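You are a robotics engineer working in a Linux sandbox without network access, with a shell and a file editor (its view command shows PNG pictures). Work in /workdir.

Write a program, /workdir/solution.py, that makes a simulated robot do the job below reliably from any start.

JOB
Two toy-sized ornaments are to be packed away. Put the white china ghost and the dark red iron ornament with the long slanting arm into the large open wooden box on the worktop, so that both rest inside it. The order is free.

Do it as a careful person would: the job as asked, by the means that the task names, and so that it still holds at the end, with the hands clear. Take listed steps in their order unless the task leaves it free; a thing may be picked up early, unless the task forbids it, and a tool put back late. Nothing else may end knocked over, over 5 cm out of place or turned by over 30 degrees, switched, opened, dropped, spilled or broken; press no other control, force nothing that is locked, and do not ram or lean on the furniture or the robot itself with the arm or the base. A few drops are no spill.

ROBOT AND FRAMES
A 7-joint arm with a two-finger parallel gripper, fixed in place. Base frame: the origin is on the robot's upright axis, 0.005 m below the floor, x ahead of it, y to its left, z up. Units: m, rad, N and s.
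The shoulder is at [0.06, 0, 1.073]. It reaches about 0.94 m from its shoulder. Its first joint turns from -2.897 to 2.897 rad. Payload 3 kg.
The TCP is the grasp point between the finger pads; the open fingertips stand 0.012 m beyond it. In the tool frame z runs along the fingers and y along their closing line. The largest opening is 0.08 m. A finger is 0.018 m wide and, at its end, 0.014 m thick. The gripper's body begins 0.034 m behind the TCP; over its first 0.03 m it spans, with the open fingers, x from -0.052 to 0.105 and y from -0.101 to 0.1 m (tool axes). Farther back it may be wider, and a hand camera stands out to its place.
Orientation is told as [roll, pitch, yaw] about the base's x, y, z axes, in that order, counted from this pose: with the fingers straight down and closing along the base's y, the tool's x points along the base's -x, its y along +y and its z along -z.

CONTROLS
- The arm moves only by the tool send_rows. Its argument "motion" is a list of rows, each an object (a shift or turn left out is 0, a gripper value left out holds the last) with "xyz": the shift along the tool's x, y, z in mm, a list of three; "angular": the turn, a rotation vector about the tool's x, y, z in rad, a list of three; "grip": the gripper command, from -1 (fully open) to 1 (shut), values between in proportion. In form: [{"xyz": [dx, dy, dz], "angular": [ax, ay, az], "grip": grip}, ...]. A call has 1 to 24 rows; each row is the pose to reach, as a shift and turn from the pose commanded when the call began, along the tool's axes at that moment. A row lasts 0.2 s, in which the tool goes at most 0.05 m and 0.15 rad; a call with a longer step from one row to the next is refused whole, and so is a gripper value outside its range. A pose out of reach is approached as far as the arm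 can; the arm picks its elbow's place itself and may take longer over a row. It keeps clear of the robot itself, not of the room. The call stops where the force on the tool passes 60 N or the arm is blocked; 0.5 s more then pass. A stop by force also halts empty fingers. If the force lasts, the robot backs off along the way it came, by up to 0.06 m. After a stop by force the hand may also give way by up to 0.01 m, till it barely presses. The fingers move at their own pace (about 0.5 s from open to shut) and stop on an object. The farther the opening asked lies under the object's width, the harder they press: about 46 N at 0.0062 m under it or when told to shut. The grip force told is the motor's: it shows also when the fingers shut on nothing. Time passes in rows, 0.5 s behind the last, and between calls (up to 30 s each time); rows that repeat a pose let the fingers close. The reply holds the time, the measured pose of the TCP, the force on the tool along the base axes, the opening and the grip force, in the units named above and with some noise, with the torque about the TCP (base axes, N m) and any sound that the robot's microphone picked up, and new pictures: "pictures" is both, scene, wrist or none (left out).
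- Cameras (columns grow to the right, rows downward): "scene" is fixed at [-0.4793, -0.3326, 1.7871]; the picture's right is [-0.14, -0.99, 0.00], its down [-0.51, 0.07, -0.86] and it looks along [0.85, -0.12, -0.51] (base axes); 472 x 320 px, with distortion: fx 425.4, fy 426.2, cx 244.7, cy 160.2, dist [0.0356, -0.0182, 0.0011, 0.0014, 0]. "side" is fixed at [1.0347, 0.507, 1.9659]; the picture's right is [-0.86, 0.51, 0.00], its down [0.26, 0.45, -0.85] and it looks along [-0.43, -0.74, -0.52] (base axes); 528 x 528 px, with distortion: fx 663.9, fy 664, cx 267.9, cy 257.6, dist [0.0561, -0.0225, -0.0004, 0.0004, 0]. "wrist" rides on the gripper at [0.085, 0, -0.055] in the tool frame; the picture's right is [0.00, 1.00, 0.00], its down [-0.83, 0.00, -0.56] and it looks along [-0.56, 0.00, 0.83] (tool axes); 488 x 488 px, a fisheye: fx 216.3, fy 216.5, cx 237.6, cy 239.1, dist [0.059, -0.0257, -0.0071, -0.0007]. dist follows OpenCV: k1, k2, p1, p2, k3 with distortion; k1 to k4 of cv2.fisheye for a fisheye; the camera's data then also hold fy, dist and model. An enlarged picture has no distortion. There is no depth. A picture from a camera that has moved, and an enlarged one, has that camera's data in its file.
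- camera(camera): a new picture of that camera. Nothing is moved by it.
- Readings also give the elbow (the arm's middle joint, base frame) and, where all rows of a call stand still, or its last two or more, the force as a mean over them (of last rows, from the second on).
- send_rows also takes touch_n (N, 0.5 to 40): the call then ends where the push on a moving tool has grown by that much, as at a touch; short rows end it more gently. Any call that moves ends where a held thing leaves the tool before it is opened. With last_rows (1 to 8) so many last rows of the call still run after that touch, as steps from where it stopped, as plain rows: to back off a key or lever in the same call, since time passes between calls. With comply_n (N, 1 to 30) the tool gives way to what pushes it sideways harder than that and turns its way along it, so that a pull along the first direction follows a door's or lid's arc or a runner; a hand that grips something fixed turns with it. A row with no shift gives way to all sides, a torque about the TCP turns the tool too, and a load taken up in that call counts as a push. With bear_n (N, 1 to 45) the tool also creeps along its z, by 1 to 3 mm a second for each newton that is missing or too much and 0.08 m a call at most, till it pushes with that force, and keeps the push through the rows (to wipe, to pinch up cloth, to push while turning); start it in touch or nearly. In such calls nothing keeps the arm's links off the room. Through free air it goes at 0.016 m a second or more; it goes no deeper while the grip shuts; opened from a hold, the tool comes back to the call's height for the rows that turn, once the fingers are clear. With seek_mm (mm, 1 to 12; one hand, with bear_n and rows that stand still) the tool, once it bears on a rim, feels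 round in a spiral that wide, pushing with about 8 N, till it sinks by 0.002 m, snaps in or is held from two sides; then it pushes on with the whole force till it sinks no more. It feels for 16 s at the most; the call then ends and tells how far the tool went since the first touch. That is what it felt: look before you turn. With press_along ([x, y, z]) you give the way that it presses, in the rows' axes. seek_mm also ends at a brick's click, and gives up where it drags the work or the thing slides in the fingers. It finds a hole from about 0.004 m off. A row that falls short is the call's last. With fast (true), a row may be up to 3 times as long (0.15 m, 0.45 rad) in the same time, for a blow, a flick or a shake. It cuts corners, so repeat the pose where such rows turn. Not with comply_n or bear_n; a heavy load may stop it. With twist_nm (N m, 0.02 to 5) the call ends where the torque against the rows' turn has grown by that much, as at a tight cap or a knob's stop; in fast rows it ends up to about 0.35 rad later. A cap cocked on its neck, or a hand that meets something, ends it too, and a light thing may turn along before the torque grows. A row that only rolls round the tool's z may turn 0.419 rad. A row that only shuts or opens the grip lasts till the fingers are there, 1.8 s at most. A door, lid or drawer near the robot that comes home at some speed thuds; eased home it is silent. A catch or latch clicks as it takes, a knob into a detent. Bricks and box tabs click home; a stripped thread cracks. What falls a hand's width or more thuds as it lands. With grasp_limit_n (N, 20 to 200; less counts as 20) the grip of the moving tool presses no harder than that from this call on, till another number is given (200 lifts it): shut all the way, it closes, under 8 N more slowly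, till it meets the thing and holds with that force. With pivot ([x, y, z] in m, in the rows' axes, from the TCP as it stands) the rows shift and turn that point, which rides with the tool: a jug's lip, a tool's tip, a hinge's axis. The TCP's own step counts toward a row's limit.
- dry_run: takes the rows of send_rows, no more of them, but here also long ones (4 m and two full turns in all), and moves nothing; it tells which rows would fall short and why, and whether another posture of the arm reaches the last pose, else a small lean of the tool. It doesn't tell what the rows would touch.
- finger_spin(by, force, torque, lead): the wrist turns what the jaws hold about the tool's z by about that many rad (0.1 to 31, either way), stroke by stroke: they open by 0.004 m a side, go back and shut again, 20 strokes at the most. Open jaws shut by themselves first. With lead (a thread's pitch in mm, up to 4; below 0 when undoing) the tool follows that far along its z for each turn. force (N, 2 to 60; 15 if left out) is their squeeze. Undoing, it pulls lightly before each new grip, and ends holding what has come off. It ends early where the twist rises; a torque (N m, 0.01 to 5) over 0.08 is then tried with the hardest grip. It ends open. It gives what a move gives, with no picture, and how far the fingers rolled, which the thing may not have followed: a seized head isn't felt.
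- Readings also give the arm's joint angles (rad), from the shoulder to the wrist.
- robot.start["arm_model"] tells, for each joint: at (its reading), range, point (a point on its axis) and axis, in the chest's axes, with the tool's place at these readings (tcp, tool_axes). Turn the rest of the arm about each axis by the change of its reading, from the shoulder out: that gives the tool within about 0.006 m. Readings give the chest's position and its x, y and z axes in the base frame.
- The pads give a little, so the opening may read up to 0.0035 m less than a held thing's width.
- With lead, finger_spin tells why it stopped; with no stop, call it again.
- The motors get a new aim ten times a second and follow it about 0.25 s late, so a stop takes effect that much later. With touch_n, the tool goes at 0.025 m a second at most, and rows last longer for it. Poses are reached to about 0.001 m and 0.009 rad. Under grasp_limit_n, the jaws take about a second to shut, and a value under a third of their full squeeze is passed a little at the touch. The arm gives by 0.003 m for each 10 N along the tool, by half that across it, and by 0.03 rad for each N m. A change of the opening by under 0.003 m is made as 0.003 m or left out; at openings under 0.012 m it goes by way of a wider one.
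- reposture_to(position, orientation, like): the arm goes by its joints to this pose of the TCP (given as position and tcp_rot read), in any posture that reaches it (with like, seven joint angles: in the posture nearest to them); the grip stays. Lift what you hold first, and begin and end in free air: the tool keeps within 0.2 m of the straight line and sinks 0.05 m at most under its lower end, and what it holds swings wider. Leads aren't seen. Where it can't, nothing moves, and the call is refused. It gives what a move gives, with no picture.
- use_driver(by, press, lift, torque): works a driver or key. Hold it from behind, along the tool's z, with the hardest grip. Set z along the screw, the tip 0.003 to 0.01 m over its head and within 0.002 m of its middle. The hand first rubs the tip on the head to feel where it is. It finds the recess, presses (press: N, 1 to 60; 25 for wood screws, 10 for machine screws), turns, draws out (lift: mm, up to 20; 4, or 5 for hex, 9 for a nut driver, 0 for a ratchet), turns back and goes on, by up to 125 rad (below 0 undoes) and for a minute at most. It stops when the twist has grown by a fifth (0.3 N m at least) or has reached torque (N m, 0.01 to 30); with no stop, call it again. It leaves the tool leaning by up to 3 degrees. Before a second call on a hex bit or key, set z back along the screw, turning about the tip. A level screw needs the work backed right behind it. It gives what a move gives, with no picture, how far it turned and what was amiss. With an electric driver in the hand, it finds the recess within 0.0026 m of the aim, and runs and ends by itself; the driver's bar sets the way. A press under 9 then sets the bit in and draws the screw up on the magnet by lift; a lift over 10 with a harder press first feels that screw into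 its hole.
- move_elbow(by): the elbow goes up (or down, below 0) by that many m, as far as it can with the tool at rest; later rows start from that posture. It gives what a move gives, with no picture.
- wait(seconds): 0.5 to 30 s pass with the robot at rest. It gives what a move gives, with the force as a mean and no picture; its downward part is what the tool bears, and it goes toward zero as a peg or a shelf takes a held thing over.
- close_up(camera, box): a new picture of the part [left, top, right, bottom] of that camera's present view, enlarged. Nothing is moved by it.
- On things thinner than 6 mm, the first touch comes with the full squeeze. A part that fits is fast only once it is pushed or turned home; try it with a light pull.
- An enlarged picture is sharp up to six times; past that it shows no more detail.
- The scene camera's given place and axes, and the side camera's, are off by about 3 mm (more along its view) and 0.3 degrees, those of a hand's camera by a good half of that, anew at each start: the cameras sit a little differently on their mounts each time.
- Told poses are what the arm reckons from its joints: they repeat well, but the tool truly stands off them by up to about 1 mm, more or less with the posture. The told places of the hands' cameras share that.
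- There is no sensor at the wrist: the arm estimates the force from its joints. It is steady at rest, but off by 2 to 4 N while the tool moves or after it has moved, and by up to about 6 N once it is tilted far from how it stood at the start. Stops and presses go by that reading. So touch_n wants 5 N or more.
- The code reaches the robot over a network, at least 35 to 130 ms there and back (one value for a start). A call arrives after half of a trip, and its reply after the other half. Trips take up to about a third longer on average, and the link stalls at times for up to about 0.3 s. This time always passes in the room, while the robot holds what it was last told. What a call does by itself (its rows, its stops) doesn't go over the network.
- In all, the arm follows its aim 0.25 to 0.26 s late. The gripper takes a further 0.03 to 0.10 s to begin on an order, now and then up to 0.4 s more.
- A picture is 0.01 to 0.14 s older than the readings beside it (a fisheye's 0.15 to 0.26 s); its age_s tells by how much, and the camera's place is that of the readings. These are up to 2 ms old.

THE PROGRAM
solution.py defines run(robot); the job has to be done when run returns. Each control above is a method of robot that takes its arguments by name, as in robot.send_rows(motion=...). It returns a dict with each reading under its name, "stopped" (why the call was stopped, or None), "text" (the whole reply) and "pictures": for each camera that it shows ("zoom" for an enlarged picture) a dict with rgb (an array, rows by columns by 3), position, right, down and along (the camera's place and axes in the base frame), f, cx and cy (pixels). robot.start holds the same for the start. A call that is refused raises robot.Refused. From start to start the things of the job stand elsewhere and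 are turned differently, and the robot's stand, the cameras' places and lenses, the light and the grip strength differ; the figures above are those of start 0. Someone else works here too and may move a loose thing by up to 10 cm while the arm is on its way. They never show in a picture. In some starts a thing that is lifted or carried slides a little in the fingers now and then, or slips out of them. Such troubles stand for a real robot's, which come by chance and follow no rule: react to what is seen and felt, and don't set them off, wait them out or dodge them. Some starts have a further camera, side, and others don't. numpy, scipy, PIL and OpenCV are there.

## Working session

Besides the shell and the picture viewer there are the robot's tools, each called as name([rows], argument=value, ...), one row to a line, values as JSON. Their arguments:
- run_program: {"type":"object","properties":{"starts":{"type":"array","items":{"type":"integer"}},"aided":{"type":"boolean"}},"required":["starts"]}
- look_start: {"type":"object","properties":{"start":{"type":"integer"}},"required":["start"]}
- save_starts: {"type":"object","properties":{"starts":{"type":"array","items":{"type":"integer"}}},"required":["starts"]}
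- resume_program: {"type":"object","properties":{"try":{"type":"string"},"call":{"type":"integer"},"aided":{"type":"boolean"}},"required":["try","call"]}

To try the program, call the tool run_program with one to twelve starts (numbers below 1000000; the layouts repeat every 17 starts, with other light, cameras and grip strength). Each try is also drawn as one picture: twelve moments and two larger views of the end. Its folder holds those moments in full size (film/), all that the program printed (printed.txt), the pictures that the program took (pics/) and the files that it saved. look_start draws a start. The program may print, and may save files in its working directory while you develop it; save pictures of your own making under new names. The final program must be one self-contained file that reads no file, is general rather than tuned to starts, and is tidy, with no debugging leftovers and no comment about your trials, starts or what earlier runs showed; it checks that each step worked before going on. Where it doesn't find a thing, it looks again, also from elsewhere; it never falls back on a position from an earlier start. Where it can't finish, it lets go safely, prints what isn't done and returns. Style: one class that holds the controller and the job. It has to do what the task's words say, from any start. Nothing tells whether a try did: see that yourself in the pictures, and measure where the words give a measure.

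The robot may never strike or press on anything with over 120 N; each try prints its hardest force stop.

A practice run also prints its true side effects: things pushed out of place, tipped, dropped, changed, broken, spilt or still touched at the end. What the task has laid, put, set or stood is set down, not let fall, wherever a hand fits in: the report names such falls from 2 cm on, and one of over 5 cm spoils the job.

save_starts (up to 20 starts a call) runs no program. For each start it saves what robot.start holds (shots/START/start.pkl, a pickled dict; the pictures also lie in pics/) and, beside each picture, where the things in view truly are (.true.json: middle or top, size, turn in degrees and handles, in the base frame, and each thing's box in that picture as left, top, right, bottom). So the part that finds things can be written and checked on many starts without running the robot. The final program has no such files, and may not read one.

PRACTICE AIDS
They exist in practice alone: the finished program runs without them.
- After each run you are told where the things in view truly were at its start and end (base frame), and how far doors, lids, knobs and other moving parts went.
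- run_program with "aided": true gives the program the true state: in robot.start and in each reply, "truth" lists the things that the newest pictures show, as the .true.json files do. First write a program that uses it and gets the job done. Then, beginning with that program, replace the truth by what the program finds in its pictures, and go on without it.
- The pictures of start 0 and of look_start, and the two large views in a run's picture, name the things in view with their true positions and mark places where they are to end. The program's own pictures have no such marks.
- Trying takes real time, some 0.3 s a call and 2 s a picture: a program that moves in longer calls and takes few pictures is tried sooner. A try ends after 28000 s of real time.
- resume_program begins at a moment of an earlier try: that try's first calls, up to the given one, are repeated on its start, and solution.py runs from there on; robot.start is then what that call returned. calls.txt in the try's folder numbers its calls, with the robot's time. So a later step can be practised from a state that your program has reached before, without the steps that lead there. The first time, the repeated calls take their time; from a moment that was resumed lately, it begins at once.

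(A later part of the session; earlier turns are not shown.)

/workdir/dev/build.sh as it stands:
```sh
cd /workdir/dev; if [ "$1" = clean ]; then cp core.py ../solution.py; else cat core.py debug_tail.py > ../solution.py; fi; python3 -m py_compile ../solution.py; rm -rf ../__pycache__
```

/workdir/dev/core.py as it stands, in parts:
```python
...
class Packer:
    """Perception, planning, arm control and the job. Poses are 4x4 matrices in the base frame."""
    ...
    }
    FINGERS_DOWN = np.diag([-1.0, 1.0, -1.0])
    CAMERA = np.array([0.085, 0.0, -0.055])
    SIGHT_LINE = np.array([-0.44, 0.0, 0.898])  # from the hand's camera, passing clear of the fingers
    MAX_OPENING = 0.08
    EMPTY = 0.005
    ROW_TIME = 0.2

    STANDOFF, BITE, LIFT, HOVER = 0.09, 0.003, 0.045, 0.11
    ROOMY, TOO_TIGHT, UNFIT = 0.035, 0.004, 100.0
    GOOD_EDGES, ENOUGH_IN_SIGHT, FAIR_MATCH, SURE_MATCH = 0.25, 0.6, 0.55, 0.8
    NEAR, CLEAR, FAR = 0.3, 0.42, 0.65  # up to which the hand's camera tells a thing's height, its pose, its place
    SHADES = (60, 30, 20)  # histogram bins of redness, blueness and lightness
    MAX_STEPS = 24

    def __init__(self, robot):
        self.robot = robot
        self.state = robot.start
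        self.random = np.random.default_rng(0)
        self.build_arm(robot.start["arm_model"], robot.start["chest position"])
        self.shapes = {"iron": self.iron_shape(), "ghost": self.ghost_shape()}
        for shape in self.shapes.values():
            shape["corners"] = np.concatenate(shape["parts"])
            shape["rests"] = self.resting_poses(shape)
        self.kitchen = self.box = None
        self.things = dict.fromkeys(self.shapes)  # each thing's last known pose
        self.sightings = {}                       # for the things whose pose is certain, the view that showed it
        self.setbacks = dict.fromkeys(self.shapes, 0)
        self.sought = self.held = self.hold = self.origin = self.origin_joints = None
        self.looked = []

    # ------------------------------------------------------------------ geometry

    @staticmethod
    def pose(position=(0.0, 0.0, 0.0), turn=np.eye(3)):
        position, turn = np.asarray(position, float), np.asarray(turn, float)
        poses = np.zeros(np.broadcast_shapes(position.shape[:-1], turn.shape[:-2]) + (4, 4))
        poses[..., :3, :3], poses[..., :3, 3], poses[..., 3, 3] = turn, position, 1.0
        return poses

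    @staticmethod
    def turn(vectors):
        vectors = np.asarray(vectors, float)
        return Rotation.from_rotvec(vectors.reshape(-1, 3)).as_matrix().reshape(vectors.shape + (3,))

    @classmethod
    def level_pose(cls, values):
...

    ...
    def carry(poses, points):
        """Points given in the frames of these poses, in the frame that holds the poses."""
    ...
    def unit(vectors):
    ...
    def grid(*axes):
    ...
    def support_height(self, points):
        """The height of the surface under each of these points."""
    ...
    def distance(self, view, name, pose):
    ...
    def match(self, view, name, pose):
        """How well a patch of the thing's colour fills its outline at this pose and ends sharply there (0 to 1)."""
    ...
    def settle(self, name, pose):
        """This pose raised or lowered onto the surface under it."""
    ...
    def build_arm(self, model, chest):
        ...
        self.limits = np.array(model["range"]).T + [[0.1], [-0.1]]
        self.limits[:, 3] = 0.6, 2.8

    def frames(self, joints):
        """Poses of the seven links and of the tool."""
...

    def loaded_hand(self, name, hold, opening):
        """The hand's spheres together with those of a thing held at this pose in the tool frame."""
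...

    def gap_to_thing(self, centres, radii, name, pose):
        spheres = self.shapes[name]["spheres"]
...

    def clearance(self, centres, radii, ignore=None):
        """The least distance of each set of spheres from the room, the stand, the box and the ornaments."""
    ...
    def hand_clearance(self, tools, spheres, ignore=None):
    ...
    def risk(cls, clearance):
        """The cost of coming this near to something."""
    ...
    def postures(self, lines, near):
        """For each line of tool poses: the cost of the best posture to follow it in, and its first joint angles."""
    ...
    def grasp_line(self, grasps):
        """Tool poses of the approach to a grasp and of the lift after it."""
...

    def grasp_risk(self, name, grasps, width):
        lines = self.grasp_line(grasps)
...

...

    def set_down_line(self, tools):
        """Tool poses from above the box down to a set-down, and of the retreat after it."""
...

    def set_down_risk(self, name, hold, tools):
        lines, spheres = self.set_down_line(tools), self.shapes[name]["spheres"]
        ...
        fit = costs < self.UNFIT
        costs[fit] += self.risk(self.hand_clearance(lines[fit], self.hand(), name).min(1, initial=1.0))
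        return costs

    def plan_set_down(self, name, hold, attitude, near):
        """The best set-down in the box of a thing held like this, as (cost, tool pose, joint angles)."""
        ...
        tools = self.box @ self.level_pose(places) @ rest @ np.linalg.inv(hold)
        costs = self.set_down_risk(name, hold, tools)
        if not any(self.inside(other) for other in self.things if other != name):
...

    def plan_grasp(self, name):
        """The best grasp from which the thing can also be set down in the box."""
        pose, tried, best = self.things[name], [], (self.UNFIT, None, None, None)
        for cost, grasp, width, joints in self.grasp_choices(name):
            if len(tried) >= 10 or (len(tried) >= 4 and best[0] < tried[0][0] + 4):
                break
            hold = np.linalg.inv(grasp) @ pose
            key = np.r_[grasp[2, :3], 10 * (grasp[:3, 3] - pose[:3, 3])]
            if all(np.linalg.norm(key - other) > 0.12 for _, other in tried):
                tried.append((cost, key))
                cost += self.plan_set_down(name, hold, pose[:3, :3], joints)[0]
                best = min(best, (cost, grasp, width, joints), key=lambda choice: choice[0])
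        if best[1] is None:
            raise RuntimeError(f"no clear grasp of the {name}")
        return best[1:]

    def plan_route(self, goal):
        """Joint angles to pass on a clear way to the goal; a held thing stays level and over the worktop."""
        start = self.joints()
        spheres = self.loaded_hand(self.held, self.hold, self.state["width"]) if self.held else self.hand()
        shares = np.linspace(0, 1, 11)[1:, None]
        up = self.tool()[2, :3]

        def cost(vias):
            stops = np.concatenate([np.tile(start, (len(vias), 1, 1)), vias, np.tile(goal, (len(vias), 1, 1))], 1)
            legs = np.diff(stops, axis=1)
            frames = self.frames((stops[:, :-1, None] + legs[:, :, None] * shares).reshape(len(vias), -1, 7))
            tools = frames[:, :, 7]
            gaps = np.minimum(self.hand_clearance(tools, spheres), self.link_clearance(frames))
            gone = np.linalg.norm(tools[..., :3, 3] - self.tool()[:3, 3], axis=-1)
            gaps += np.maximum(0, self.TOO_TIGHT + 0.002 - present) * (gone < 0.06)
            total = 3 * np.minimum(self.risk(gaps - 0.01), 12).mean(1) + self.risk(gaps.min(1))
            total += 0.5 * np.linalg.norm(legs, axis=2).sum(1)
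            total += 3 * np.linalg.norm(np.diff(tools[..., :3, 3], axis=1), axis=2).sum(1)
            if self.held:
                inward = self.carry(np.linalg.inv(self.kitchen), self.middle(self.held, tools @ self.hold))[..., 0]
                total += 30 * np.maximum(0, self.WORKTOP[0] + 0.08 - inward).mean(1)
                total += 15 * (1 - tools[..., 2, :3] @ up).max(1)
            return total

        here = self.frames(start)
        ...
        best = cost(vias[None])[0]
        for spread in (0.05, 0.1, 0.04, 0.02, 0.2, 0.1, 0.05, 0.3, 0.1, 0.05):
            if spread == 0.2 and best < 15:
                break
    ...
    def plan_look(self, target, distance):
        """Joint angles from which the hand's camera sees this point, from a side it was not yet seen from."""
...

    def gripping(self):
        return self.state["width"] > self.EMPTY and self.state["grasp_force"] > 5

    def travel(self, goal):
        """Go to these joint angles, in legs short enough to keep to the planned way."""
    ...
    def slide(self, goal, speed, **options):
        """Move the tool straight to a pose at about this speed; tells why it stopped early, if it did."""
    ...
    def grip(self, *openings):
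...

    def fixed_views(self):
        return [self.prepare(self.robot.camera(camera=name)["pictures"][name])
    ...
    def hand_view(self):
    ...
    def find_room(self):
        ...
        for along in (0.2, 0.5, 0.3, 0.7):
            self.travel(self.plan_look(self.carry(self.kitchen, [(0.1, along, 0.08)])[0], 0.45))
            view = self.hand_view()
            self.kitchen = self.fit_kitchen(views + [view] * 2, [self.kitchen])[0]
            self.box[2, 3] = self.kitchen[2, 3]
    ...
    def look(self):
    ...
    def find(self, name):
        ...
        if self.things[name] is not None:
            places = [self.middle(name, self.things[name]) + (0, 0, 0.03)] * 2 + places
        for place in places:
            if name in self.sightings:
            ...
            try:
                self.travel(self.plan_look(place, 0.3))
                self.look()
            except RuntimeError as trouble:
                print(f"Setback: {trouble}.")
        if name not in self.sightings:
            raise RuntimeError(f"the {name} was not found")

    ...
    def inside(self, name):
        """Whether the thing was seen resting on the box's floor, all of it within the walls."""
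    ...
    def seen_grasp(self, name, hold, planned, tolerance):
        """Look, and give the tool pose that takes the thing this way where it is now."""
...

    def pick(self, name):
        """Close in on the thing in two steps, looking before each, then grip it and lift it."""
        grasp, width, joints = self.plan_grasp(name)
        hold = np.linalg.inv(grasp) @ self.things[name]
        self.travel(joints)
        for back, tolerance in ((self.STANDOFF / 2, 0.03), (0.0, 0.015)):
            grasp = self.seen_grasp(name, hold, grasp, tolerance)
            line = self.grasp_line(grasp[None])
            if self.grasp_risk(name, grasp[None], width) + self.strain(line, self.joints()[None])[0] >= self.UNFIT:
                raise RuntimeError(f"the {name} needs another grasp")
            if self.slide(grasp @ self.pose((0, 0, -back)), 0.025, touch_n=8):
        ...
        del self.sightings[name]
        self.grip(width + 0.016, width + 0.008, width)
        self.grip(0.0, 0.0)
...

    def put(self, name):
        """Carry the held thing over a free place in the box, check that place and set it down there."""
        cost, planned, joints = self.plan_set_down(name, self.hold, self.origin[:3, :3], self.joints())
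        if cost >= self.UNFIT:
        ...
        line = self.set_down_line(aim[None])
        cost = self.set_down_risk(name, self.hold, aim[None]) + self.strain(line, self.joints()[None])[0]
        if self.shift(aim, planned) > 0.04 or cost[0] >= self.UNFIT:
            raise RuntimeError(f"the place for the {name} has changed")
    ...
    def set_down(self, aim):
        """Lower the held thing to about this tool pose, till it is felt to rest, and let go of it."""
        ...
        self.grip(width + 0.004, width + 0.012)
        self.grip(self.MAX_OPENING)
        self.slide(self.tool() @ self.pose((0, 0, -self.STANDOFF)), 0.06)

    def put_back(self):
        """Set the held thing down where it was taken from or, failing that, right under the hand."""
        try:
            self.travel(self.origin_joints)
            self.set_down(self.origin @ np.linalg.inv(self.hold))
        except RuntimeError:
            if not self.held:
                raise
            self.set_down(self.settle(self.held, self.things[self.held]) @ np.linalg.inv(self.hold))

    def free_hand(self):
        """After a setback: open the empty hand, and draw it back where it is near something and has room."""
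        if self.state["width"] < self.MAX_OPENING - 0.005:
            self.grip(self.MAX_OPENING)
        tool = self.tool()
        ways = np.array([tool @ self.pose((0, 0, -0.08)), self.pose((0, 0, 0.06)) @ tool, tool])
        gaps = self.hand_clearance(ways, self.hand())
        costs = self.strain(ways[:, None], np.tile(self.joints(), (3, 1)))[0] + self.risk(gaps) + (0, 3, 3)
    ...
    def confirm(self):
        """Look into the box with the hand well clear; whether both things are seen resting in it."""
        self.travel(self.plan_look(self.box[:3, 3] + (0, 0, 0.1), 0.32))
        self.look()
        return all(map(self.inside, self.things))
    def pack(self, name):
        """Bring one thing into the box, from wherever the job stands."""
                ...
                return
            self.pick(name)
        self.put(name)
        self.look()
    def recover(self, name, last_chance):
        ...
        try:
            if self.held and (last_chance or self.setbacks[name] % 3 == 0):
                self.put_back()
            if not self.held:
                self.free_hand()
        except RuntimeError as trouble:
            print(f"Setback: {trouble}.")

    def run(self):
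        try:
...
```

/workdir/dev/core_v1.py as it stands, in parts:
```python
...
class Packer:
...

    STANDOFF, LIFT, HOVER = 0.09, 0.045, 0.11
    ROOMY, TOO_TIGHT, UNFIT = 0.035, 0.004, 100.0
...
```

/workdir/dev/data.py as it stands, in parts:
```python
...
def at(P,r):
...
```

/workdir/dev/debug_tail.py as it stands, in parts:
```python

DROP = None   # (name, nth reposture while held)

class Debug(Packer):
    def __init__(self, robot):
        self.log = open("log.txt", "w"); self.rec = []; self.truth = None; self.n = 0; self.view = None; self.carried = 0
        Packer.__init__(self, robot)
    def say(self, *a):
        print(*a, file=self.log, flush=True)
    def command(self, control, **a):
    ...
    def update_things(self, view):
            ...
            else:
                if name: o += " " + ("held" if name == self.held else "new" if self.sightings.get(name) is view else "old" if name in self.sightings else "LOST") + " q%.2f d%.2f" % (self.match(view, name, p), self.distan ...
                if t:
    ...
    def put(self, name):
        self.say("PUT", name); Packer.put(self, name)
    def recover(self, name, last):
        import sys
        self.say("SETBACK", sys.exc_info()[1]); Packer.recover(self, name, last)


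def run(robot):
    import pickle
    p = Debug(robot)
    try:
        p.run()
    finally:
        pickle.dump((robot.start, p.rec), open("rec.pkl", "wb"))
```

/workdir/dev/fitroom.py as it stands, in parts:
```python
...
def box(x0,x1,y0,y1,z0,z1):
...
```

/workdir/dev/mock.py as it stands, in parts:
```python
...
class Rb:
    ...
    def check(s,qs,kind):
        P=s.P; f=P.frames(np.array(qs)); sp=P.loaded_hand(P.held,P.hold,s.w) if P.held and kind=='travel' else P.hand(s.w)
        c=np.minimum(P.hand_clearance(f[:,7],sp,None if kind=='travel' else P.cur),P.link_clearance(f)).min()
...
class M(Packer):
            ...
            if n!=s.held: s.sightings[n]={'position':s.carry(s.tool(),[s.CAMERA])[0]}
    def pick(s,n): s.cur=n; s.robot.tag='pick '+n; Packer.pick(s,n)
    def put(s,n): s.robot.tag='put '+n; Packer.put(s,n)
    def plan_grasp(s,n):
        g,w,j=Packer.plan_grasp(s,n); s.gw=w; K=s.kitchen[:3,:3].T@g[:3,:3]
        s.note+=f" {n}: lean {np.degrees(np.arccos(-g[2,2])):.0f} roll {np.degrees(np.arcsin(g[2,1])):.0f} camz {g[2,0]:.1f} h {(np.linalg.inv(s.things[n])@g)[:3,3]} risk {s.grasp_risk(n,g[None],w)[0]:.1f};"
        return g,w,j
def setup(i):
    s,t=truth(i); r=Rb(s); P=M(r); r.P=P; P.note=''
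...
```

View /workdir/runs/010_start20/film.png

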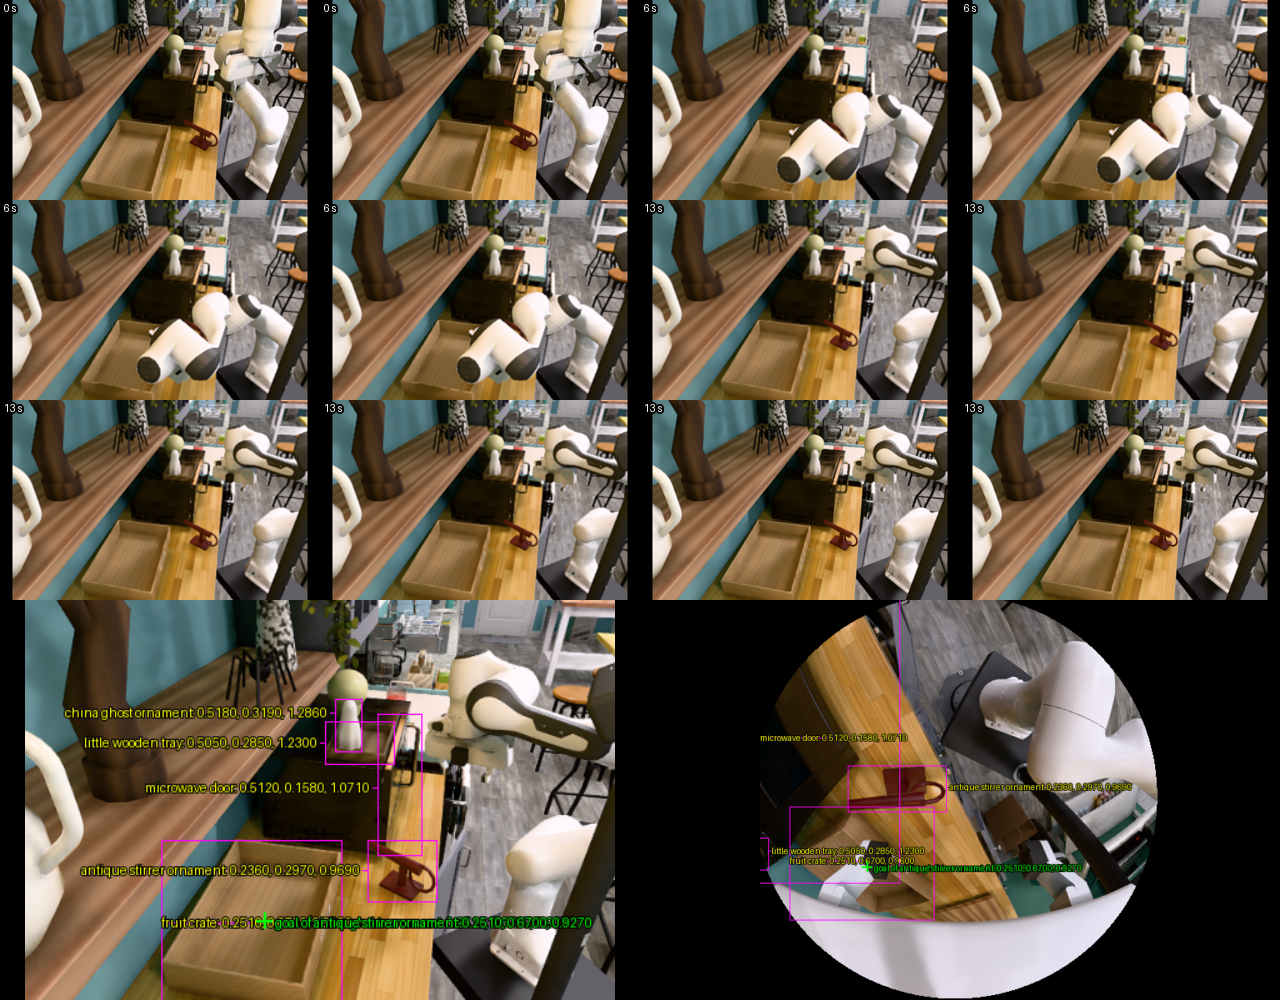

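```bash
cd /workdir/dev; cp core.py core_v2.py; python3 - <<'E'
s=open('core.py').read()
def rep(a,b):
    global s
    assert s.count(a)==1,(s.count(a),a)
    s=s.replace(a,b)
def between(a,b,new):
    global s
    i=s.index(a); j=s.index(b,i); s=s[:i]+new+s[j:]
rep("STANDOFF, BITE, LIFT, HOVER = 0.09, 0.003, 0.045, 0.11","STANDOFF, LIFT, HOVER = 0.09, 0.045, 0.11")
rep('''    ROOMY, TOO_TIGHT''','''    GRIPS = ((0.08, 0.003, 0.0), (0.018, 0.003, 1.5), (0.012, -0.004, 4.0))  # spare opening, depth, cost
    ROOMY, TOO_TIGHT''')
rep('''        self.looked = []
''','''        self.opening, self.looked = self.MAX_OPENING, []
''')
rep('''        self.limits[:, 3] = 0.6, 2.8
''','''        self.limits[0, 1], self.limits[:, 3] = -1.15, (0.6, 2.8)  # the elbow stays bent, and out of the stand
''')
between("    def grasp_risk(","    def set_down_line(",'''    def grasp_risk(self, name, grasps, width, opening):
        lines = self.grasp_line(grasps)
        lifted = self.pose((0, 0, self.LIFT)) @ self.things[name]
        load = self.hand_clearance(lifted, self.shapes[name]["spheres"], name)
        going = self.hand_clearance(lines[:, :4], self.hand(opening), name).min(1, initial=1.0)
        leaving = self.hand_clearance(lines[:, 4], self.hand(width), name)
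        return self.risk(np.minimum(going, leaving)) + self.UNFIT * (load < -0.02)

    def ways(self, leans, bearing_step):
        """Directions of approach, with how far each leans from straight down."""
        lean, bearing = np.radians(self.grid(leans, np.arange(0, 360, bearing_step))).T
        return np.c_[np.sin(lean) * np.cos(bearing), np.sin(lean) * np.sin(bearing), -np.cos(lean)], lean

    def variety(self, name, count):
        """Random costs that grow with each setback, so that the same attempt is not made over and over."""
        return self.random.uniform(0, 0.5 * self.setbacks[name], count)

    def grasp_choices(self, name):
        """Grasps of the thing as it lies, as (cost, tool pose, (width, opening), joint angles), best first."""
        pose, shape = self.things[name], self.shapes[name]
        ways, lean = self.ways(np.arange(3, 80, 9), 15)
        grasps, costs, jaws = [], [], []
        for handle, (spare, depth, grip_cost), side in itertools.product(shape["handles"], self.GRIPS, (1, -1)):
            middle, axis, width, handle_cost, limit = handle
            middle, closing = self.carry(pose, [middle])[0], side * self.unit(np.cross(ways, pose[:3, :3] @ axis))
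            tools = self.pose(middle + depth * ways, np.stack([np.cross(closing, ways), closing, ways], -1))
            opening = min(width + spare, self.MAX_OPENING)
            hand, fingers = self.hand(opening), self.hand(width + 0.012)[:6]
            fits = self.gap_to_thing(self.carry(self.grasp_line(tools)[:, :4], hand[:, :3]), hand[:, 3], name, pose)
            shuts = self.gap_to_thing(self.carry(tools, fingers[:, :3]), fingers[:, 3], name, pose)
            sound = (fits.min(1) > 0.002) & (shuts > 0) & (np.abs(closing @ pose[:3, :3] @ limit) <= 1)
            lever = np.linalg.norm((middle - self.middle(name, pose))[:2])
            cost = handle_cost + grip_cost + 40 * lever + 1.5 * lean ** 2 + 2 * closing[:, 2] ** 2
            grasps.append(tools[sound])
            costs.append(cost[sound] + self.grasp_risk(name, tools[sound], width, opening))
            jaws.append(np.tile((width, opening), (sound.sum(), 1)))
        grasps, costs, jaws = np.concatenate(grasps), np.concatenate(costs), np.concatenate(jaws)
        costs += self.variety(name, len(costs))
        keep = np.argsort(costs)[:min(360, np.sum(costs < self.UNFIT))]
        if not len(keep):
            return []
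        strain, joints = self.postures(self.grasp_line(grasps[keep]), self.joints())
        choices = zip(costs[keep] + strain, grasps[keep], jaws[keep], joints)
        return sorted((choice for choice in choices if choice[0] < self.UNFIT), key=lambda choice: choice[0])

''')
rep("def set_down_risk(self, name, hold, tools):","def set_down_risk(self, name, hold, opening, tools):")
rep("self.hand_clearance(lines[fit], self.hand(), name)","self.hand_clearance(lines[fit], self.hand(opening), name)")
rep("def plan_set_down(self, name, hold, attitude, near):","def plan_set_down(self, name, hold, opening, attitude, near):")
rep("costs = self.set_down_risk(name, hold, tools)","costs = self.set_down_risk(name, hold, opening, tools) + self.variety(name, len(tools))")
between("    def plan_grasp(","    def plan_route(",'''    def plan_grasp(self, name):
        """The best grasp from which the thing can also be set down in the box, or None."""
        pose, tried, least, best = self.things[name], [], self.UNFIT, None
        for cost, grasp, (width, opening), joints in self.grasp_choices(name):
            if len(tried) >= 10 or (len(tried) >= 4 and least < tried[0][0] + 4):
                break
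            key = np.r_[grasp[2, :3], 10 * (grasp[:3, 3] - pose[:3, 3])]
            if all(np.linalg.norm(key - other) > 0.12 for _, other in tried):
                tried.append((cost, key))
                cost += self.plan_set_down(name, np.linalg.inv(grasp) @ pose, opening, pose[:3, :3], joints)[0]
                if cost < least:
                    least, best = cost, (grasp, width, opening, joints)
        return best

    def good_shifts(self, name):
        """The level shifts that would give the thing most room and keep it from every edge, with their costs."""
        pose, spheres = self.things[name], self.shapes[name]["spheres"]
        length, bearing = self.grid((0.03, 0.07), np.radians(np.arange(0, 360, 20))).T
        headings = np.c_[np.cos(bearing), np.sin(bearing), 0 * bearing]
        shifts, middle = length[:, None] * headings, self.middle(name, pose)
        gaps = self.hand_clearance(self.pose(shifts[:, None] * [[0], [0.5], [1]]) @ pose, spheres, name)
        floor, beyond = self.support_height(middle[None])[0], middle + shifts + 0.04 * headings
        inward = self.carry(np.linalg.inv(self.kitchen), beyond)[:, 0]
        safe = ((gaps.min(1) > gaps[:, 0] - 0.008) & (self.support_height(beyond) > floor - 0.02)
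                & ((inward > self.WORKTOP[0] + 0.08) | (headings @ self.kitchen[:3, 0] > 0.3)))
        around = (middle + shifts)[:, None] + self.grid(np.linspace(-0.1, 0.1, 9), np.linspace(-0.1, 0.1, 9), 0)
        around[..., 2] = floor + 0.025
        costs = 40 * np.mean(self.clearance(around[..., None, :], 0.0, name) < 0.012, axis=1)
        keep = np.flatnonzero(safe)[np.argsort(costs[safe])[:10]]
        return zip(shifts[keep], costs[keep])

    def plan_nudge(self, name):
        """Tool poses that push a hemmed-in thing into the open with the shut fingertips, and the first joint angles."""
        pose, spheres, hand = self.things[name], self.shapes[name]["spheres"], self.hand(0.0)
        ways, lean = self.ways((3, 22, 44), 45)
        closing = self.unit(np.cross(ways, (1, 0.1, 0)))
        turns = np.stack([np.cross(closing, ways), closing, ways], -1)[:, None] @ self.turn(
            self.grid(0, 0, np.radians(np.arange(0, 360, 45))))
        turns, lean = turns.reshape(-1, 3, 3), np.repeat(lean, 8)
        sphere, slope = self.grid(np.arange(len(spheres)), np.radians((0, 30, 55))).T
        centres, radii = self.carry(pose, spheres[sphere.astype(int), :3]), spheres[sphere.astype(int), 3:]
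        lines, costs = [np.zeros((0, 6, 4, 4))], [np.zeros(0)]
        for shift, shift_cost in self.good_shifts(name):
            heading = self.unit(shift)
            tips = centres + (radii + 0.018) * np.outer(np.cos(slope), -heading)
            tips[:, 2] += (radii[:, 0] + 0.008) * np.sin(slope)
            offset = tips - self.middle(name, pose)
            cost = shift_cost + 4 * slope + 40 * np.abs(np.cross(offset, heading)[:, 2]) + 30 * offset[:, 2]
            cost += self.UNFIT * (self.clearance(tips[:, None], 0.012, name) < 0)
            for tip in np.argsort(cost)[:min(8, np.sum(cost < self.UNFIT / 2))]:
                line = self.grasp_line(self.pose(tips[tip] - 0.003 * turns[:, :, 2], turns))[:, :4]
                early = self.gap_to_thing(self.carry(line, hand[:, :3]), hand[:, 3], name, pose).min(1) < 0
                line = np.concatenate([line, self.pose(shift) @ line[:, [3, 1]]], 1)[~early]
                gaps = self.hand_clearance(line, hand, name).min(1, initial=1.0)
                lines.append(line)
                costs.append(cost[tip] + 2 * lean[~early] + 0.5 * self.risk(gaps + 0.002))
        lines, costs = np.concatenate(lines), np.concatenate(costs)
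        costs += self.variety(name, len(costs))
        keep = np.argsort(costs)[:min(200, np.sum(costs < self.UNFIT / 2))]
        if len(keep):
            strain, joints = self.postures(lines[keep], self.joints())
            best = np.argmin(costs[keep] + strain)
            if strain[best] < self.UNFIT:
                return lines[keep][best], joints[best]
        raise RuntimeError(f"the hand can get at the {name} neither to take it nor to push it")

''')
rep('''        spheres = self.loaded_hand(self.held, self.hold, self.state["width"]) if self.held else self.hand()
''','''        spheres = self.hand(self.state["width"])
        if self.held:
            load = self.shapes[self.held]["spheres"]
            spheres = np.r_[spheres, np.c_[self.carry(self.hold, load[:, :3]), load[:, 3]]]
''')
between("    def loaded_hand(","    def gap_to_thing(","")
rep('''a held thing stays level and over the worktop."""''','''a held thing stays level, low and off the edge."""''')
rep('''            total += 3 * np.linalg.norm(np.diff(tools[..., :3, 3], axis=1), axis=2).sum(1)
            if self.held:
                inward = self.carry(np.linalg.inv(self.kitchen), self.middle(self.held, tools @ self.hold))[..., 0]
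                total += 30 * np.maximum(0, self.WORKTOP[0] + 0.08 - inward).mean(1)
                total += 15 * (1 - tools[..., 2, :3] @ up).max(1)
            return total
''','''            toll = np.full(gaps.shape, 3.0)
            if self.held:
                middles = self.middle(self.held, tools @ self.hold)
                inward = self.carry(np.linalg.inv(self.kitchen), middles)[..., 0]
                toll += 25 * (middles[..., 2] - self.support_height(middles.reshape(-1, 3)).reshape(gaps.shape))
                toll += 120 * np.maximum(0, self.WORKTOP[0] + 0.18 - inward)
                total += 15 * (1 - tools[..., 2, :3] @ up).max(1)
            return total + (toll[:, 1:] * np.linalg.norm(np.diff(tools[..., :3, 3], axis=1), axis=2)).sum(1)
''')
rep('''        for spread in (0.05, 0.1, 0.04, 0.02, 0.2, 0.1, 0.05, 0.3, 0.1, 0.05):
            if spread == 0.2 and best < 15:''','''        for spread in (0.05, 0.1, 0.04, 0.02, 0.2, 0.1, 0.05, 0.3, 0.1, 0.05, 0.03, 0.02):
            if spread == 0.2 and best < 15 and not self.held:''')
rep('''            self.travel(self.plan_look(self.carry(self.kitchen, [(0.1, along, 0.08)])[0], 0.45))
            view = self.hand_view()
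''','''            self.attempt(self.go_and_face, self.carry(self.kitchen, [(0.1, along, 0.08)])[0], 0.45)
            view = self.hand_view()
''')
rep('''    def fixed_views(self):''','''    def go_and_face(self, target, distance):
        """Point the hand's camera at this target, with the fingers wide open."""
        self.travel(self.plan_look(target, distance))
        if self.state["width"] < self.MAX_OPENING - 0.005:
            self.grip(self.MAX_OPENING)

    def fixed_views(self):''')
rep('''    def gripping(self):''','''    @staticmethod
    def attempt(action, *arguments):
        """Try something that the job can go on without; whether it worked."""
        try:
            action(*arguments)
        except RuntimeError as trouble:
            print(f"Setback: {trouble}.")
            return False
        return True

    def gripping(self):''')
rep('''            places = [self.middle(name, self.things[name]) + (0, 0, 0.03)] * 2 + places
''','''            places = [self.middle(name, self.things[name])] * 2 + places
''')
rep('''            try:
                self.travel(self.plan_look(place, 0.3))
                self.look()
            except RuntimeError as trouble:
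                print(f"Setback: {trouble}.")
''','''            if self.attempt(self.go_and_face, place, 0.3):
                self.look()
''')
rep('''        grasp, width, joints = self.plan_grasp(name)
        hold = np.linalg.inv(grasp) @ self.things[name]
        self.travel(joints)
''','''        hold = np.linalg.inv(grasp) @ self.things[name]
        self.opening = opening
        if opening < self.MAX_OPENING:
            self.grip(opening)
        self.travel(joints)
''')
rep("def pick(self, name):","def pick(self, name, grasp, width, opening, joints):")
rep('''            line = self.grasp_line(grasp[None])
            if self.grasp_risk(name, grasp[None], width) + self.strain(line, self.joints()[None])[0] >= self.UNFIT:
''','''            strain = self.strain(self.grasp_line(grasp[None]), self.joints()[None])[0]
            if self.grasp_risk(name, grasp[None], width, opening) + strain >= 1.3 * self.UNFIT:
''')
rep("self.grip(width + 0.016, width + 0.008, width)","self.grip(width + 0.012, width + 0.006, width)")
rep('''    def put(self, name):''','''    def nudge(self, name):
        """Push a thing that cannot be gripped where it is out into the open."""
        line, joints = self.plan_nudge(name)
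        place = np.linalg.inv(line[3]) @ self.things[name]
        self.opening = 0.0
        self.grip(0.0)
        self.travel(joints)
        self.seen_grasp(name, place, line[3], 0.02)
        del self.sightings[name]
        self.slide(line[3], 0.025, touch_n=6)
        shift = line[4, :3, 3] - line[3, :3, 3]
        if self.tool()[2, 3] < line[3, 2, 3] + 0.015:
            self.slide(self.pose(shift) @ self.tool(), 0.02, touch_n=15)
        self.slide(self.tool() @ self.pose((0, 0, -self.STANDOFF)), 0.05)

    def put(self, name):''')
rep("self.plan_set_down(name, self.hold, self.origin[:3, :3], self.joints())","self.plan_set_down(name, self.hold, self.opening, self.origin[:3, :3], self.joints())")
rep('''        cost = self.set_down_risk(name, self.hold, aim[None]) + self.strain(line, self.joints()[None])[0]
        if self.shift(aim, planned) > 0.04 or cost[0] >= self.UNFIT:''','''        cost = self.set_down_risk(name, self.hold, self.opening, aim[None]) + self.strain(line, self.joints()[None])[0]
        if self.shift(aim, planned) > 0.04 or cost[0] >= self.UNFIT:''')
rep('''        self.grip(self.MAX_OPENING)
        self.slide(self.tool() @ self.pose((0, 0, -self.STANDOFF)), 0.06)
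''','''        self.grip(self.opening)
        self.slide(self.tool() @ self.pose((0, 0, -self.STANDOFF)), 0.06)
''')
rep('''        try:
            self.travel(self.origin_joints)
            self.set_down(self.origin @ np.linalg.inv(self.hold))
        except RuntimeError:
            if not self.held:
                raise
            self.set_down(self.settle(self.held, self.things[self.held]) @ np.linalg.inv(self.hold))
''','''        if self.attempt(self.travel, self.origin_joints):
            self.attempt(self.set_down, self.origin @ np.linalg.inv(self.hold))
        if self.held:
            self.set_down(self.settle(self.held, self.things[self.held]) @ np.linalg.inv(self.hold))
''')
rep('''        if self.state["width"] < self.MAX_OPENING - 0.005:
            self.grip(self.MAX_OPENING)
        tool = self.tool()
''','''        if self.state["width"] < self.opening - 0.005:
            self.grip(self.opening)
        tool = self.tool()
''')
rep("gaps = self.hand_clearance(ways, self.hand())","gaps = self.hand_clearance(ways, self.hand(self.opening))")
rep("        self.travel(self.plan_look(self.box[:3, 3] + (0, 0, 0.1), 0.32))\n","        self.go_and_face(self.box[:3, 3] + (0, 0, 0.1), 0.32)\n")
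rep('''            self.pick(name)
''','''            plan = self.plan_grasp(name)
            if not plan:
                return self.nudge(name)
            self.pick(name, *plan)
''')
rep('''        try:
            if self.held and (last_chance or self.setbacks[name] % 3 == 0):
                self.put_back()
            if not self.held:
                self.free_hand()
        except RuntimeError as trouble:
            print(f"Setback: {trouble}.")
''','''        if self.held and (last_chance or self.setbacks[name] % 3 == 0):
            self.attempt(self.put_back)
        if not self.held:
            self.attempt(self.free_hand)
''')
open('core.py','w').write(s)

s=open('mock.py').read()
rep("sp=P.loaded_hand(P.held,P.hold,s.w) if P.held and kind=='travel' else P.hand(s.w)","sp=P.hand(s.w)\n        if P.held and kind=='travel': L=P.shapes[P.held]['spheres']; sp=np.r_[sp,np.c_[P.carry(P.hold,L[:,:3]),L[:,3]]]")
rep("def pick(s,n): s.cur=n; s.robot.tag='pick '+n; Packer.pick(s,n)","def pick(s,n,*a): s.cur=n; s.robot.tag='pick '+n; Packer.pick(s,n,*a)")
between("        g,w,j=Packer.plan_grasp","def setup",'''        plan=Packer.plan_grasp(s,n)
        if not plan: s.note+=f' {n}: NO GRASP;'; return None
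        g,w,o,j=plan; s.gw=w
        s.note+=f" {n}: lean {np.degrees(np.arccos(-g[2,2])):.0f} roll {np.degrees(np.arcsin(g[2,1])):.0f} h {(np.linalg.inv(s.things[n])@g)[:3,3]} open {o:.3f} risk {s.grasp_risk(n,g[None],w,o)[0]:.1f};"
        return plan
    def nudge(s,n):
        s.cur=n; s.robot.tag='nudge '+n; s.gw=0
        Packer.nudge(s,n); s.things[n]=s.pose(0.7*s.push)@s.things[n]
    def plan_nudge(s,n):
        l,j=Packer.plan_nudge(s,n); s.push=l[4,:3,3]-l[3,:3,3]
        s.note+=f" nudge {s.push@s.kitchen[:3,:3]} lean {np.degrees(np.arccos(-l[3,2,2])):.0f} at {(np.linalg.inv(s.things[n])@l[3])[:3,3]};"
        return l,j
''')
open('mock.py','w').write(s)
s=open('debug_tail.py').read()
rep('''    def pick(self, name):
        self.say("PICK", name); Packer.pick(self, name)''','''    def pick(self, name, g, w, o, j):
        self.say("PICK", name, f"lean {np.degrees(np.arccos(-g[2,2])):.0f} roll {np.degrees(np.arcsin(g[2,1])):.0f} h {(np.linalg.inv(self.things[name])@g)[:3,3].round(3)} open {o:.3f} risk {self.grasp_risk(name,g[None],w,o)[0]:.1f}")
        Packer.pick(self, name, g, w, o, j)
    def plan_nudge(self, n):
        l, j = Packer.plan_nudge(self, n)
        self.say("NUDGE", n, f"{((l[4,:3,3]-l[3,:3,3])@self.kitchen[:3,:3]).round(3)} lean {np.degrees(np.arccos(-l[3,2,2])):.0f} at {(np.linalg.inv(self.things[n])@l[3])[:3,3].round(3)} aim {l[3,:3,3].round(3)}")
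        return l, j''')
open('debug_tail.py','w').write(s)
E
cat > t16.py <<'E'
# planner on the lying ghost of 010_start23
from data import *
import mock
P,start,rec=load('/workdir/runs/010_start23',mock.M); P.robot.P=P; P.note=''
r=rec[12]; at(P,r); P.things=dict(r['things']); P.robot.q=np.array(r['state']['joint angles']); P.look()
for i in range(4):
    t0=time.time(); P.pack('ghost'); print(round(time.time()-t0),P.note,P.robot.minc); P.note=''; P.look()
    if P.inside('ghost'): break
E
export OMP_NUM_THREADS=1 OPENBLAS_NUM_THREADS=1
python3 t16.py; python3 mock.py 0 1 2 3 4 5 6 7 8 > g.txt 2>&1 & python3 mock.py 9 10 11 12 13 14 15 16 > i.txt 2>&1; wait; cat g.txt i.txt | grep -v Both
```

```text
1  ghost: NO GRASP; nudge [-0.019 -0.023  0.   ] lean 3 at [-0.022  0.007 -0.017]; (0.019, 'slide nudge ghost')
1  ghost: NO GRASP; nudge [ 0.002 -0.07   0.   ] lean 22 at [-0.034 -0.003 -0.007]; (0.012, 'slide nudge ghost')
2  ghost: lean 21 roll 18 h [-0.004  0.002  0.065] open 0.067 risk 5.7; (0.006, 'slide pick ghost')
0 7s calls 46 min (0.027, 'travel put ghost') tilt 3  iron: lean 3 roll 0 h [ 0.006 -0.     0.083] open 0.080 risk 0.0; ghost: lean 48 roll -0 h [0.    0.002 0.096] open 0.080 risk 0.0;
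1 7s calls 50 min (0.011, 'travel put iron') tilt 3  iron: lean 30 roll -25 h [0.023 0.001 0.085] open 0.080 risk 2.3; ghost: lean 21 roll -0 h [0.001 0.001 0.102] open 0.080 risk 0.0;
2 6s calls 51 min (0.005, 'slide pick iron') tilt 2  iron: lean 21 roll 17 h [0.021 0.001 0.085] open 0.080 risk 5.8; ghost: lean 48 roll -0 h [0.    0.002 0.096] open 0.080 risk 0.8;
3 6s calls 41 min (0.025, 'travel put ghost') tilt 3  iron: lean 30 roll -27 h [ 0.021 -0.001  0.085] open 0.080 risk 0.0; ghost: lean 48 roll -0 h [ 0.001 -0.002  0.096] open 0.080 risk 0.5;
4 7s calls 45 min (0.03, 'travel put ghost') tilt 2  iron: lean 3 roll 2 h [ 0.006 -0.     0.083] open 0.080 risk 0.0; ghost: lean 39 roll -0 h [0.002 0.    0.103] open 0.080 risk 0.0;
5 7s calls 46 min (0.026, 'slide pick ghost') tilt 2  iron: lean 39 roll -39 h [0.022 0.002 0.085] open 0.080 risk 0.1; ghost: lean 48 roll -0 h [-0.    -0.002  0.096] open 0.080 risk 0.5;
6 7s calls 46 min (0.025, 'slide pick ghost') tilt 1  iron: lean 30 roll -30 h [0.022 0.001 0.085] open 0.080 risk 0.4; ghost: lean 48 roll -0 h [0.001 0.002 0.096] open 0.080 risk 0.6;
7 6s calls 50 min (0.024, 'travel put ghost') tilt 2  iron: lean 12 roll -8 h [0.006 0.    0.083] open 0.080 risk 0.0; ghost: lean 48 roll -0 h [-0.001  0.002  0.096] open 0.080 risk 0.6;
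8 7s calls 43 min (0.031, 'slide pick ghost') tilt 3  iron: lean 12 roll 4 h [0.005 0.    0.083] open 0.080 risk 0.0; ghost: lean 39 roll -0 h [0.001 0.002 0.103] open 0.080 risk 0.1;
9 7s calls 47 min (0.029, 'slide pick ghost') tilt 4  iron: lean 12 roll -5 h [ 0.007 -0.     0.083] open 0.080 risk 0.0; ghost: lean 30 roll -0 h [-0.     0.001  0.102] open 0.080 risk 0.2;
10 7s calls 52 min (0.02, 'travel put iron') tilt 6  iron: lean 21 roll -4 h [0.007 0.    0.083] open 0.080 risk 0.0; ghost: lean 39 roll -0 h [-0.002  0.     0.103] open 0.080 risk 0.0;
11 7s calls 49 min (0.023, 'slide pick ghost') tilt 4  iron: lean 21 roll -0 h [0.007 0.    0.083] open 0.080 risk 0.0; ghost: lean 48 roll -0 h [-0.001  0.002  0.096] open 0.080 risk 0.9;
12 7s calls 46 min (0.003, 'travel ') tilt 1  iron: lean 3 roll -1 h [0.006 0.    0.083] open 0.080 risk 0.0; ghost: lean 30 roll -0 h [ 0.001 -0.001  0.102] open 0.080 risk 0.0;
13 7s calls 48 min (0.032, 'slide pick iron') tilt 1  iron: lean 39 roll -39 h [0.022 0.002 0.085] open 0.080 risk 0.1; ghost: lean 39 roll -0 h [ 0.    -0.002  0.103] open 0.080 risk 0.0;
14 7s calls 46 min (0.024, 'travel put ghost') tilt 3  iron: lean 30 roll -29 h [0.022 0.001 0.085] open 0.080 risk 0.0; ghost: lean 39 roll -0 h [-0.     0.002  0.103] open 0.080 risk 0.0;
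15 7s calls 45 min (0.018, 'slide pick iron') tilt 3  iron: lean 12 roll -7 h [ 0.007 -0.     0.083] open 0.080 risk 2.0; ghost: lean 30 roll -0 h [-0.001 -0.001  0.102] open 0.080 risk 0.1;
16 7s calls 46 min (0.028, 'travel put ghost') tilt 5  iron: lean 12 roll 4 h [0.007 0.    0.083] open 0.080 risk 0.0; ghost: lean 30 roll -0 h [-0.     0.001  0.102] open 0.080 risk 0.0;
```

```bash
cd /workdir/dev; python3 - <<'E'
s=open('core.py').read()
def rep(a,b):
    global s
    assert s.count(a)==1,(s.count(a),a)
    s=s.replace(a,b)
def between(a,b,new):
    global s
    i=s.index(a); j=s.index(b,i); s=s[:i]+new+s[j:]
between("    def plan_nudge(","    def plan_route(",'''    def nudge_choices(self, name, shift):
        """Tool poses with the shut fingertips behind the thing, as low as may be, to give it this shift; and costs."""
        pose, spheres, hand = self.things[name], self.shapes[name]["spheres"], self.hand(0.0)
        sphere, slope = self.grid(np.arange(len(spheres)), np.radians((0, 30, 50))).T
        centres, radii = self.carry(pose, spheres[sphere.astype(int), :3]), spheres[sphere.astype(int), 3]
        tips = centres - np.outer((radii + 0.02) * np.cos(slope), self.unit(shift))
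        tips[:, 2] += (radii + 0.008) * np.sin(slope)
        offset = tips - self.middle(name, pose)
        costs = 3 * slope + 40 * np.abs(np.cross(offset, self.unit(shift))[:, 2]) + 30 * offset[:, 2]
        keep = self.clearance(tips[:, None], 0.01, name) > 0

        ways, lean = self.ways((3, 22, 44), 45)
        closing = self.unit(np.cross(ways, (1, 0.1, 0)))
        rolls = self.turn(self.grid(0, 0, np.radians(np.arange(0, 360, 45))))
        turns = np.stack([np.cross(closing, ways), closing, ways], -1) @ rolls[:, None]
        tools = self.pose(tips[keep, None, None] - 0.003 * ways, turns)
        costs = costs[keep, None, None] + 2 * lean + 0.5 * self.risk(self.hand_clearance(tools, hand, name) + 0.002)
        costs += self.UNFIT * (self.gap_to_thing(self.carry(tools, hand[:, :3]), hand[:, 3], name, pose) < 0)
        return tools.reshape(-1, 4, 4), costs.ravel()

    def plan_nudge(self, name):
        """Tool poses that push a hemmed-in thing into the open, and the joint angles for the first."""
        pose, hand, least, best = self.things[name], self.hand(0.0), self.UNFIT / 2, None
        for shift, shift_cost in self.good_shifts(name):
            tools, costs = self.nudge_choices(name, shift)
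            costs += self.variety(name, len(costs))
            keep = np.argsort(costs)[:min(60, np.sum(costs + shift_cost < least))]
            if not len(keep):
                continue
            lines = self.grasp_line(tools[keep])[:, :4]
            early = self.gap_to_thing(self.carry(lines, hand[:, :3]), hand[:, 3], name, pose).min(1) < 0
            lines = np.concatenate([lines, self.pose(shift) @ lines[:, [3, 1]]], 1)
            tight = self.hand_clearance(lines, hand, name).min(1) < 0.002
            strain, joints = self.postures(lines, self.joints())
            costs = shift_cost + costs[keep] + strain + self.UNFIT * (early | tight)
            if costs.min() < least:
                least, best = costs.min(), (lines[np.argmin(costs)], joints[np.argmin(costs)])
        if not best:
            raise RuntimeError(f"the hand can get at the {name} neither to take it nor to push it")
        return best

''')
rep("costs = 40 * np.mean(","costs = 60 * np.mean(")
rep("        return zip(shifts[keep], costs[keep])","        return zip(shifts[keep], costs[keep] - costs.min())")
open('core.py','w').write(s)
s=open('debug_tail.py').read()
rep("DROP = None   # (name, nth reposture while held)","DROP = {'iron': 0, 'ghost': 0}")
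rep('''        self.say("PUT", name); Packer.put(self, name)
''','''        self.say("PUT", name)
        if self.drops[name] > 0:
            self.drops[name] -= 1
            cost, planned, joints = self.plan_set_down(name, self.hold, self.opening, self.origin[:3, :3], self.joints())
            route = np.array([self.joints()] + self.plan_route(joints))
            L = np.r_[0, np.cumsum(np.linalg.norm(np.diff(self.frames(route)[:, 7, :3, 3], axis=0), axis=1))]
            f = np.interp(self.rng.uniform(0, 0.9) * L[-1], L, np.arange(4)); i = int(f)
            self.forced = list(route[1:i + 1]) + [route[i] + (route[i + 1] - route[i]) * (f - i)]
            try: self.travel(self.forced[-1])
            finally: self.forced = None
            self.say("DROP at", self.carry(np.linalg.inv(self.kitchen), [self.middle(name, self.things[name])])[0].round(3))
            self.grip(self.opening)
        Packer.put(self, name)
    def plan_route(self, goal):
        return self.forced or Packer.plan_route(self, goal)
''')
rep('''        Packer.__init__(self, robot)
''','''        Packer.__init__(self, robot)
        self.drops = dict(DROP); self.forced = None; self.rng = np.random.default_rng(int(robot.start["pictures"]["scene"]["rgb"].sum()))
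''')
rep('''q%.2f d%.2f" % (self.match(view, name, p), self.distance(view, name, p))''','''q%.2f d%.2f" % (self.match(view, name, p), self.distance(view, name, p)) + (" k" + str(self.carry(np.linalg.inv(self.kitchen), [self.middle(name, p)])[0].round(2).tolist()) if self.sightings.get(name) is view else "")''')
open('debug_tail.py','w').write(s)
E
export OMP_NUM_THREADS=1 OPENBLAS_NUM_THREADS=1
python3 t16.py
```

```text
1  ghost: NO GRASP; nudge [-0.019 -0.023  0.   ] lean 3 at [-0.021  0.007 -0.019]; (0.019, 'slide nudge ghost')
1  ghost: NO GRASP; nudge [ 0.046 -0.053  0.   ] lean 3 at [-0.042 -0.003  0.008]; (0.017, 'slide nudge ghost')
3  ghost: lean 21 roll 15 h [-0.004  0.002  0.065] open 0.067 risk 4.8; (0.008, 'slide pick ghost')
```

```bash
cd /workdir/dev; cat > t17.py <<'E'
from data import *
import mock
P,start,rec=load('/workdir/runs/010_start23',mock.M); P.robot.P=P; P.note=''
r=rec[12]; at(P,r); P.things=dict(r['things']); P.robot.q=np.array(r['state']['joint angles']); P.look()
K=np.linalg.inv(P.kitchen); print(K@P.things['ghost'],K@P.box,sep='\n')
for sh,c in P.good_shifts('ghost'):
    t,cs=P.nudge_choices('ghost',sh); i=np.argsort(cs)[0]
    print(sh@P.kitchen[:3,:3],round(c,1),cs[i].round(1),(cs<50).sum(),(np.linalg.inv(P.things['ghost'])@t[i])[:3,3],t[i][2,2].round(2))
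E
OMP_NUM_THREADS=1 python3 t17.py
```

```text
[[ 0.23   0.609 -0.759  0.275]
 [-0.013 -0.778 -0.628  0.328]
 [-0.973  0.154 -0.171  0.038]
 [ 0.     0.     0.     1.   ]]
[[-0.604 -0.797  0.     0.073]
 [ 0.797 -0.604  0.     0.48 ]
 [ 0.     0.     1.     0.   ]
 [ 0.     0.     0.     1.   ]]
[ 0.046 -0.053  0.   ] 0.0 6.9 12 [-0.042 -0.003  0.008] -1.0
[ 0.061 -0.034  0.   ] 0.7 9.6 2 [-0.029 -0.018  0.114] -0.72
[ 0.026 -0.065  0.   ] 0.7 6.8 25 [-0.041 -0.003  0.001] -1.0
[0.069 0.014 0.   ] 1.5 5.9 22 [-0.024 -0.011  0.137] -0.72
[ 0.002 -0.07   0.   ] 2.2 6.4 73 [-0.039  0.    -0.005] -1.0
[-0.019 -0.023  0.   ] 3.0 2.3 423 [-0.021  0.007 -0.019] -1.0
[ 0.011 -0.028  0.   ] 3.0 6.8 25 [-0.041 -0.003  0.001] -1.0
[ 0.02  -0.023  0.   ] 3.0 6.9 12 [-0.042 -0.003  0.008] -1.0
[-0.022 -0.066  0.   ] 3.0 3.5 250 [-0.024 -0.003 -0.016] -1.0
[0.06  0.036 0.   ] 3.7 3.7 57 [-0.01  -0.003  0.15 ] -0.72
```

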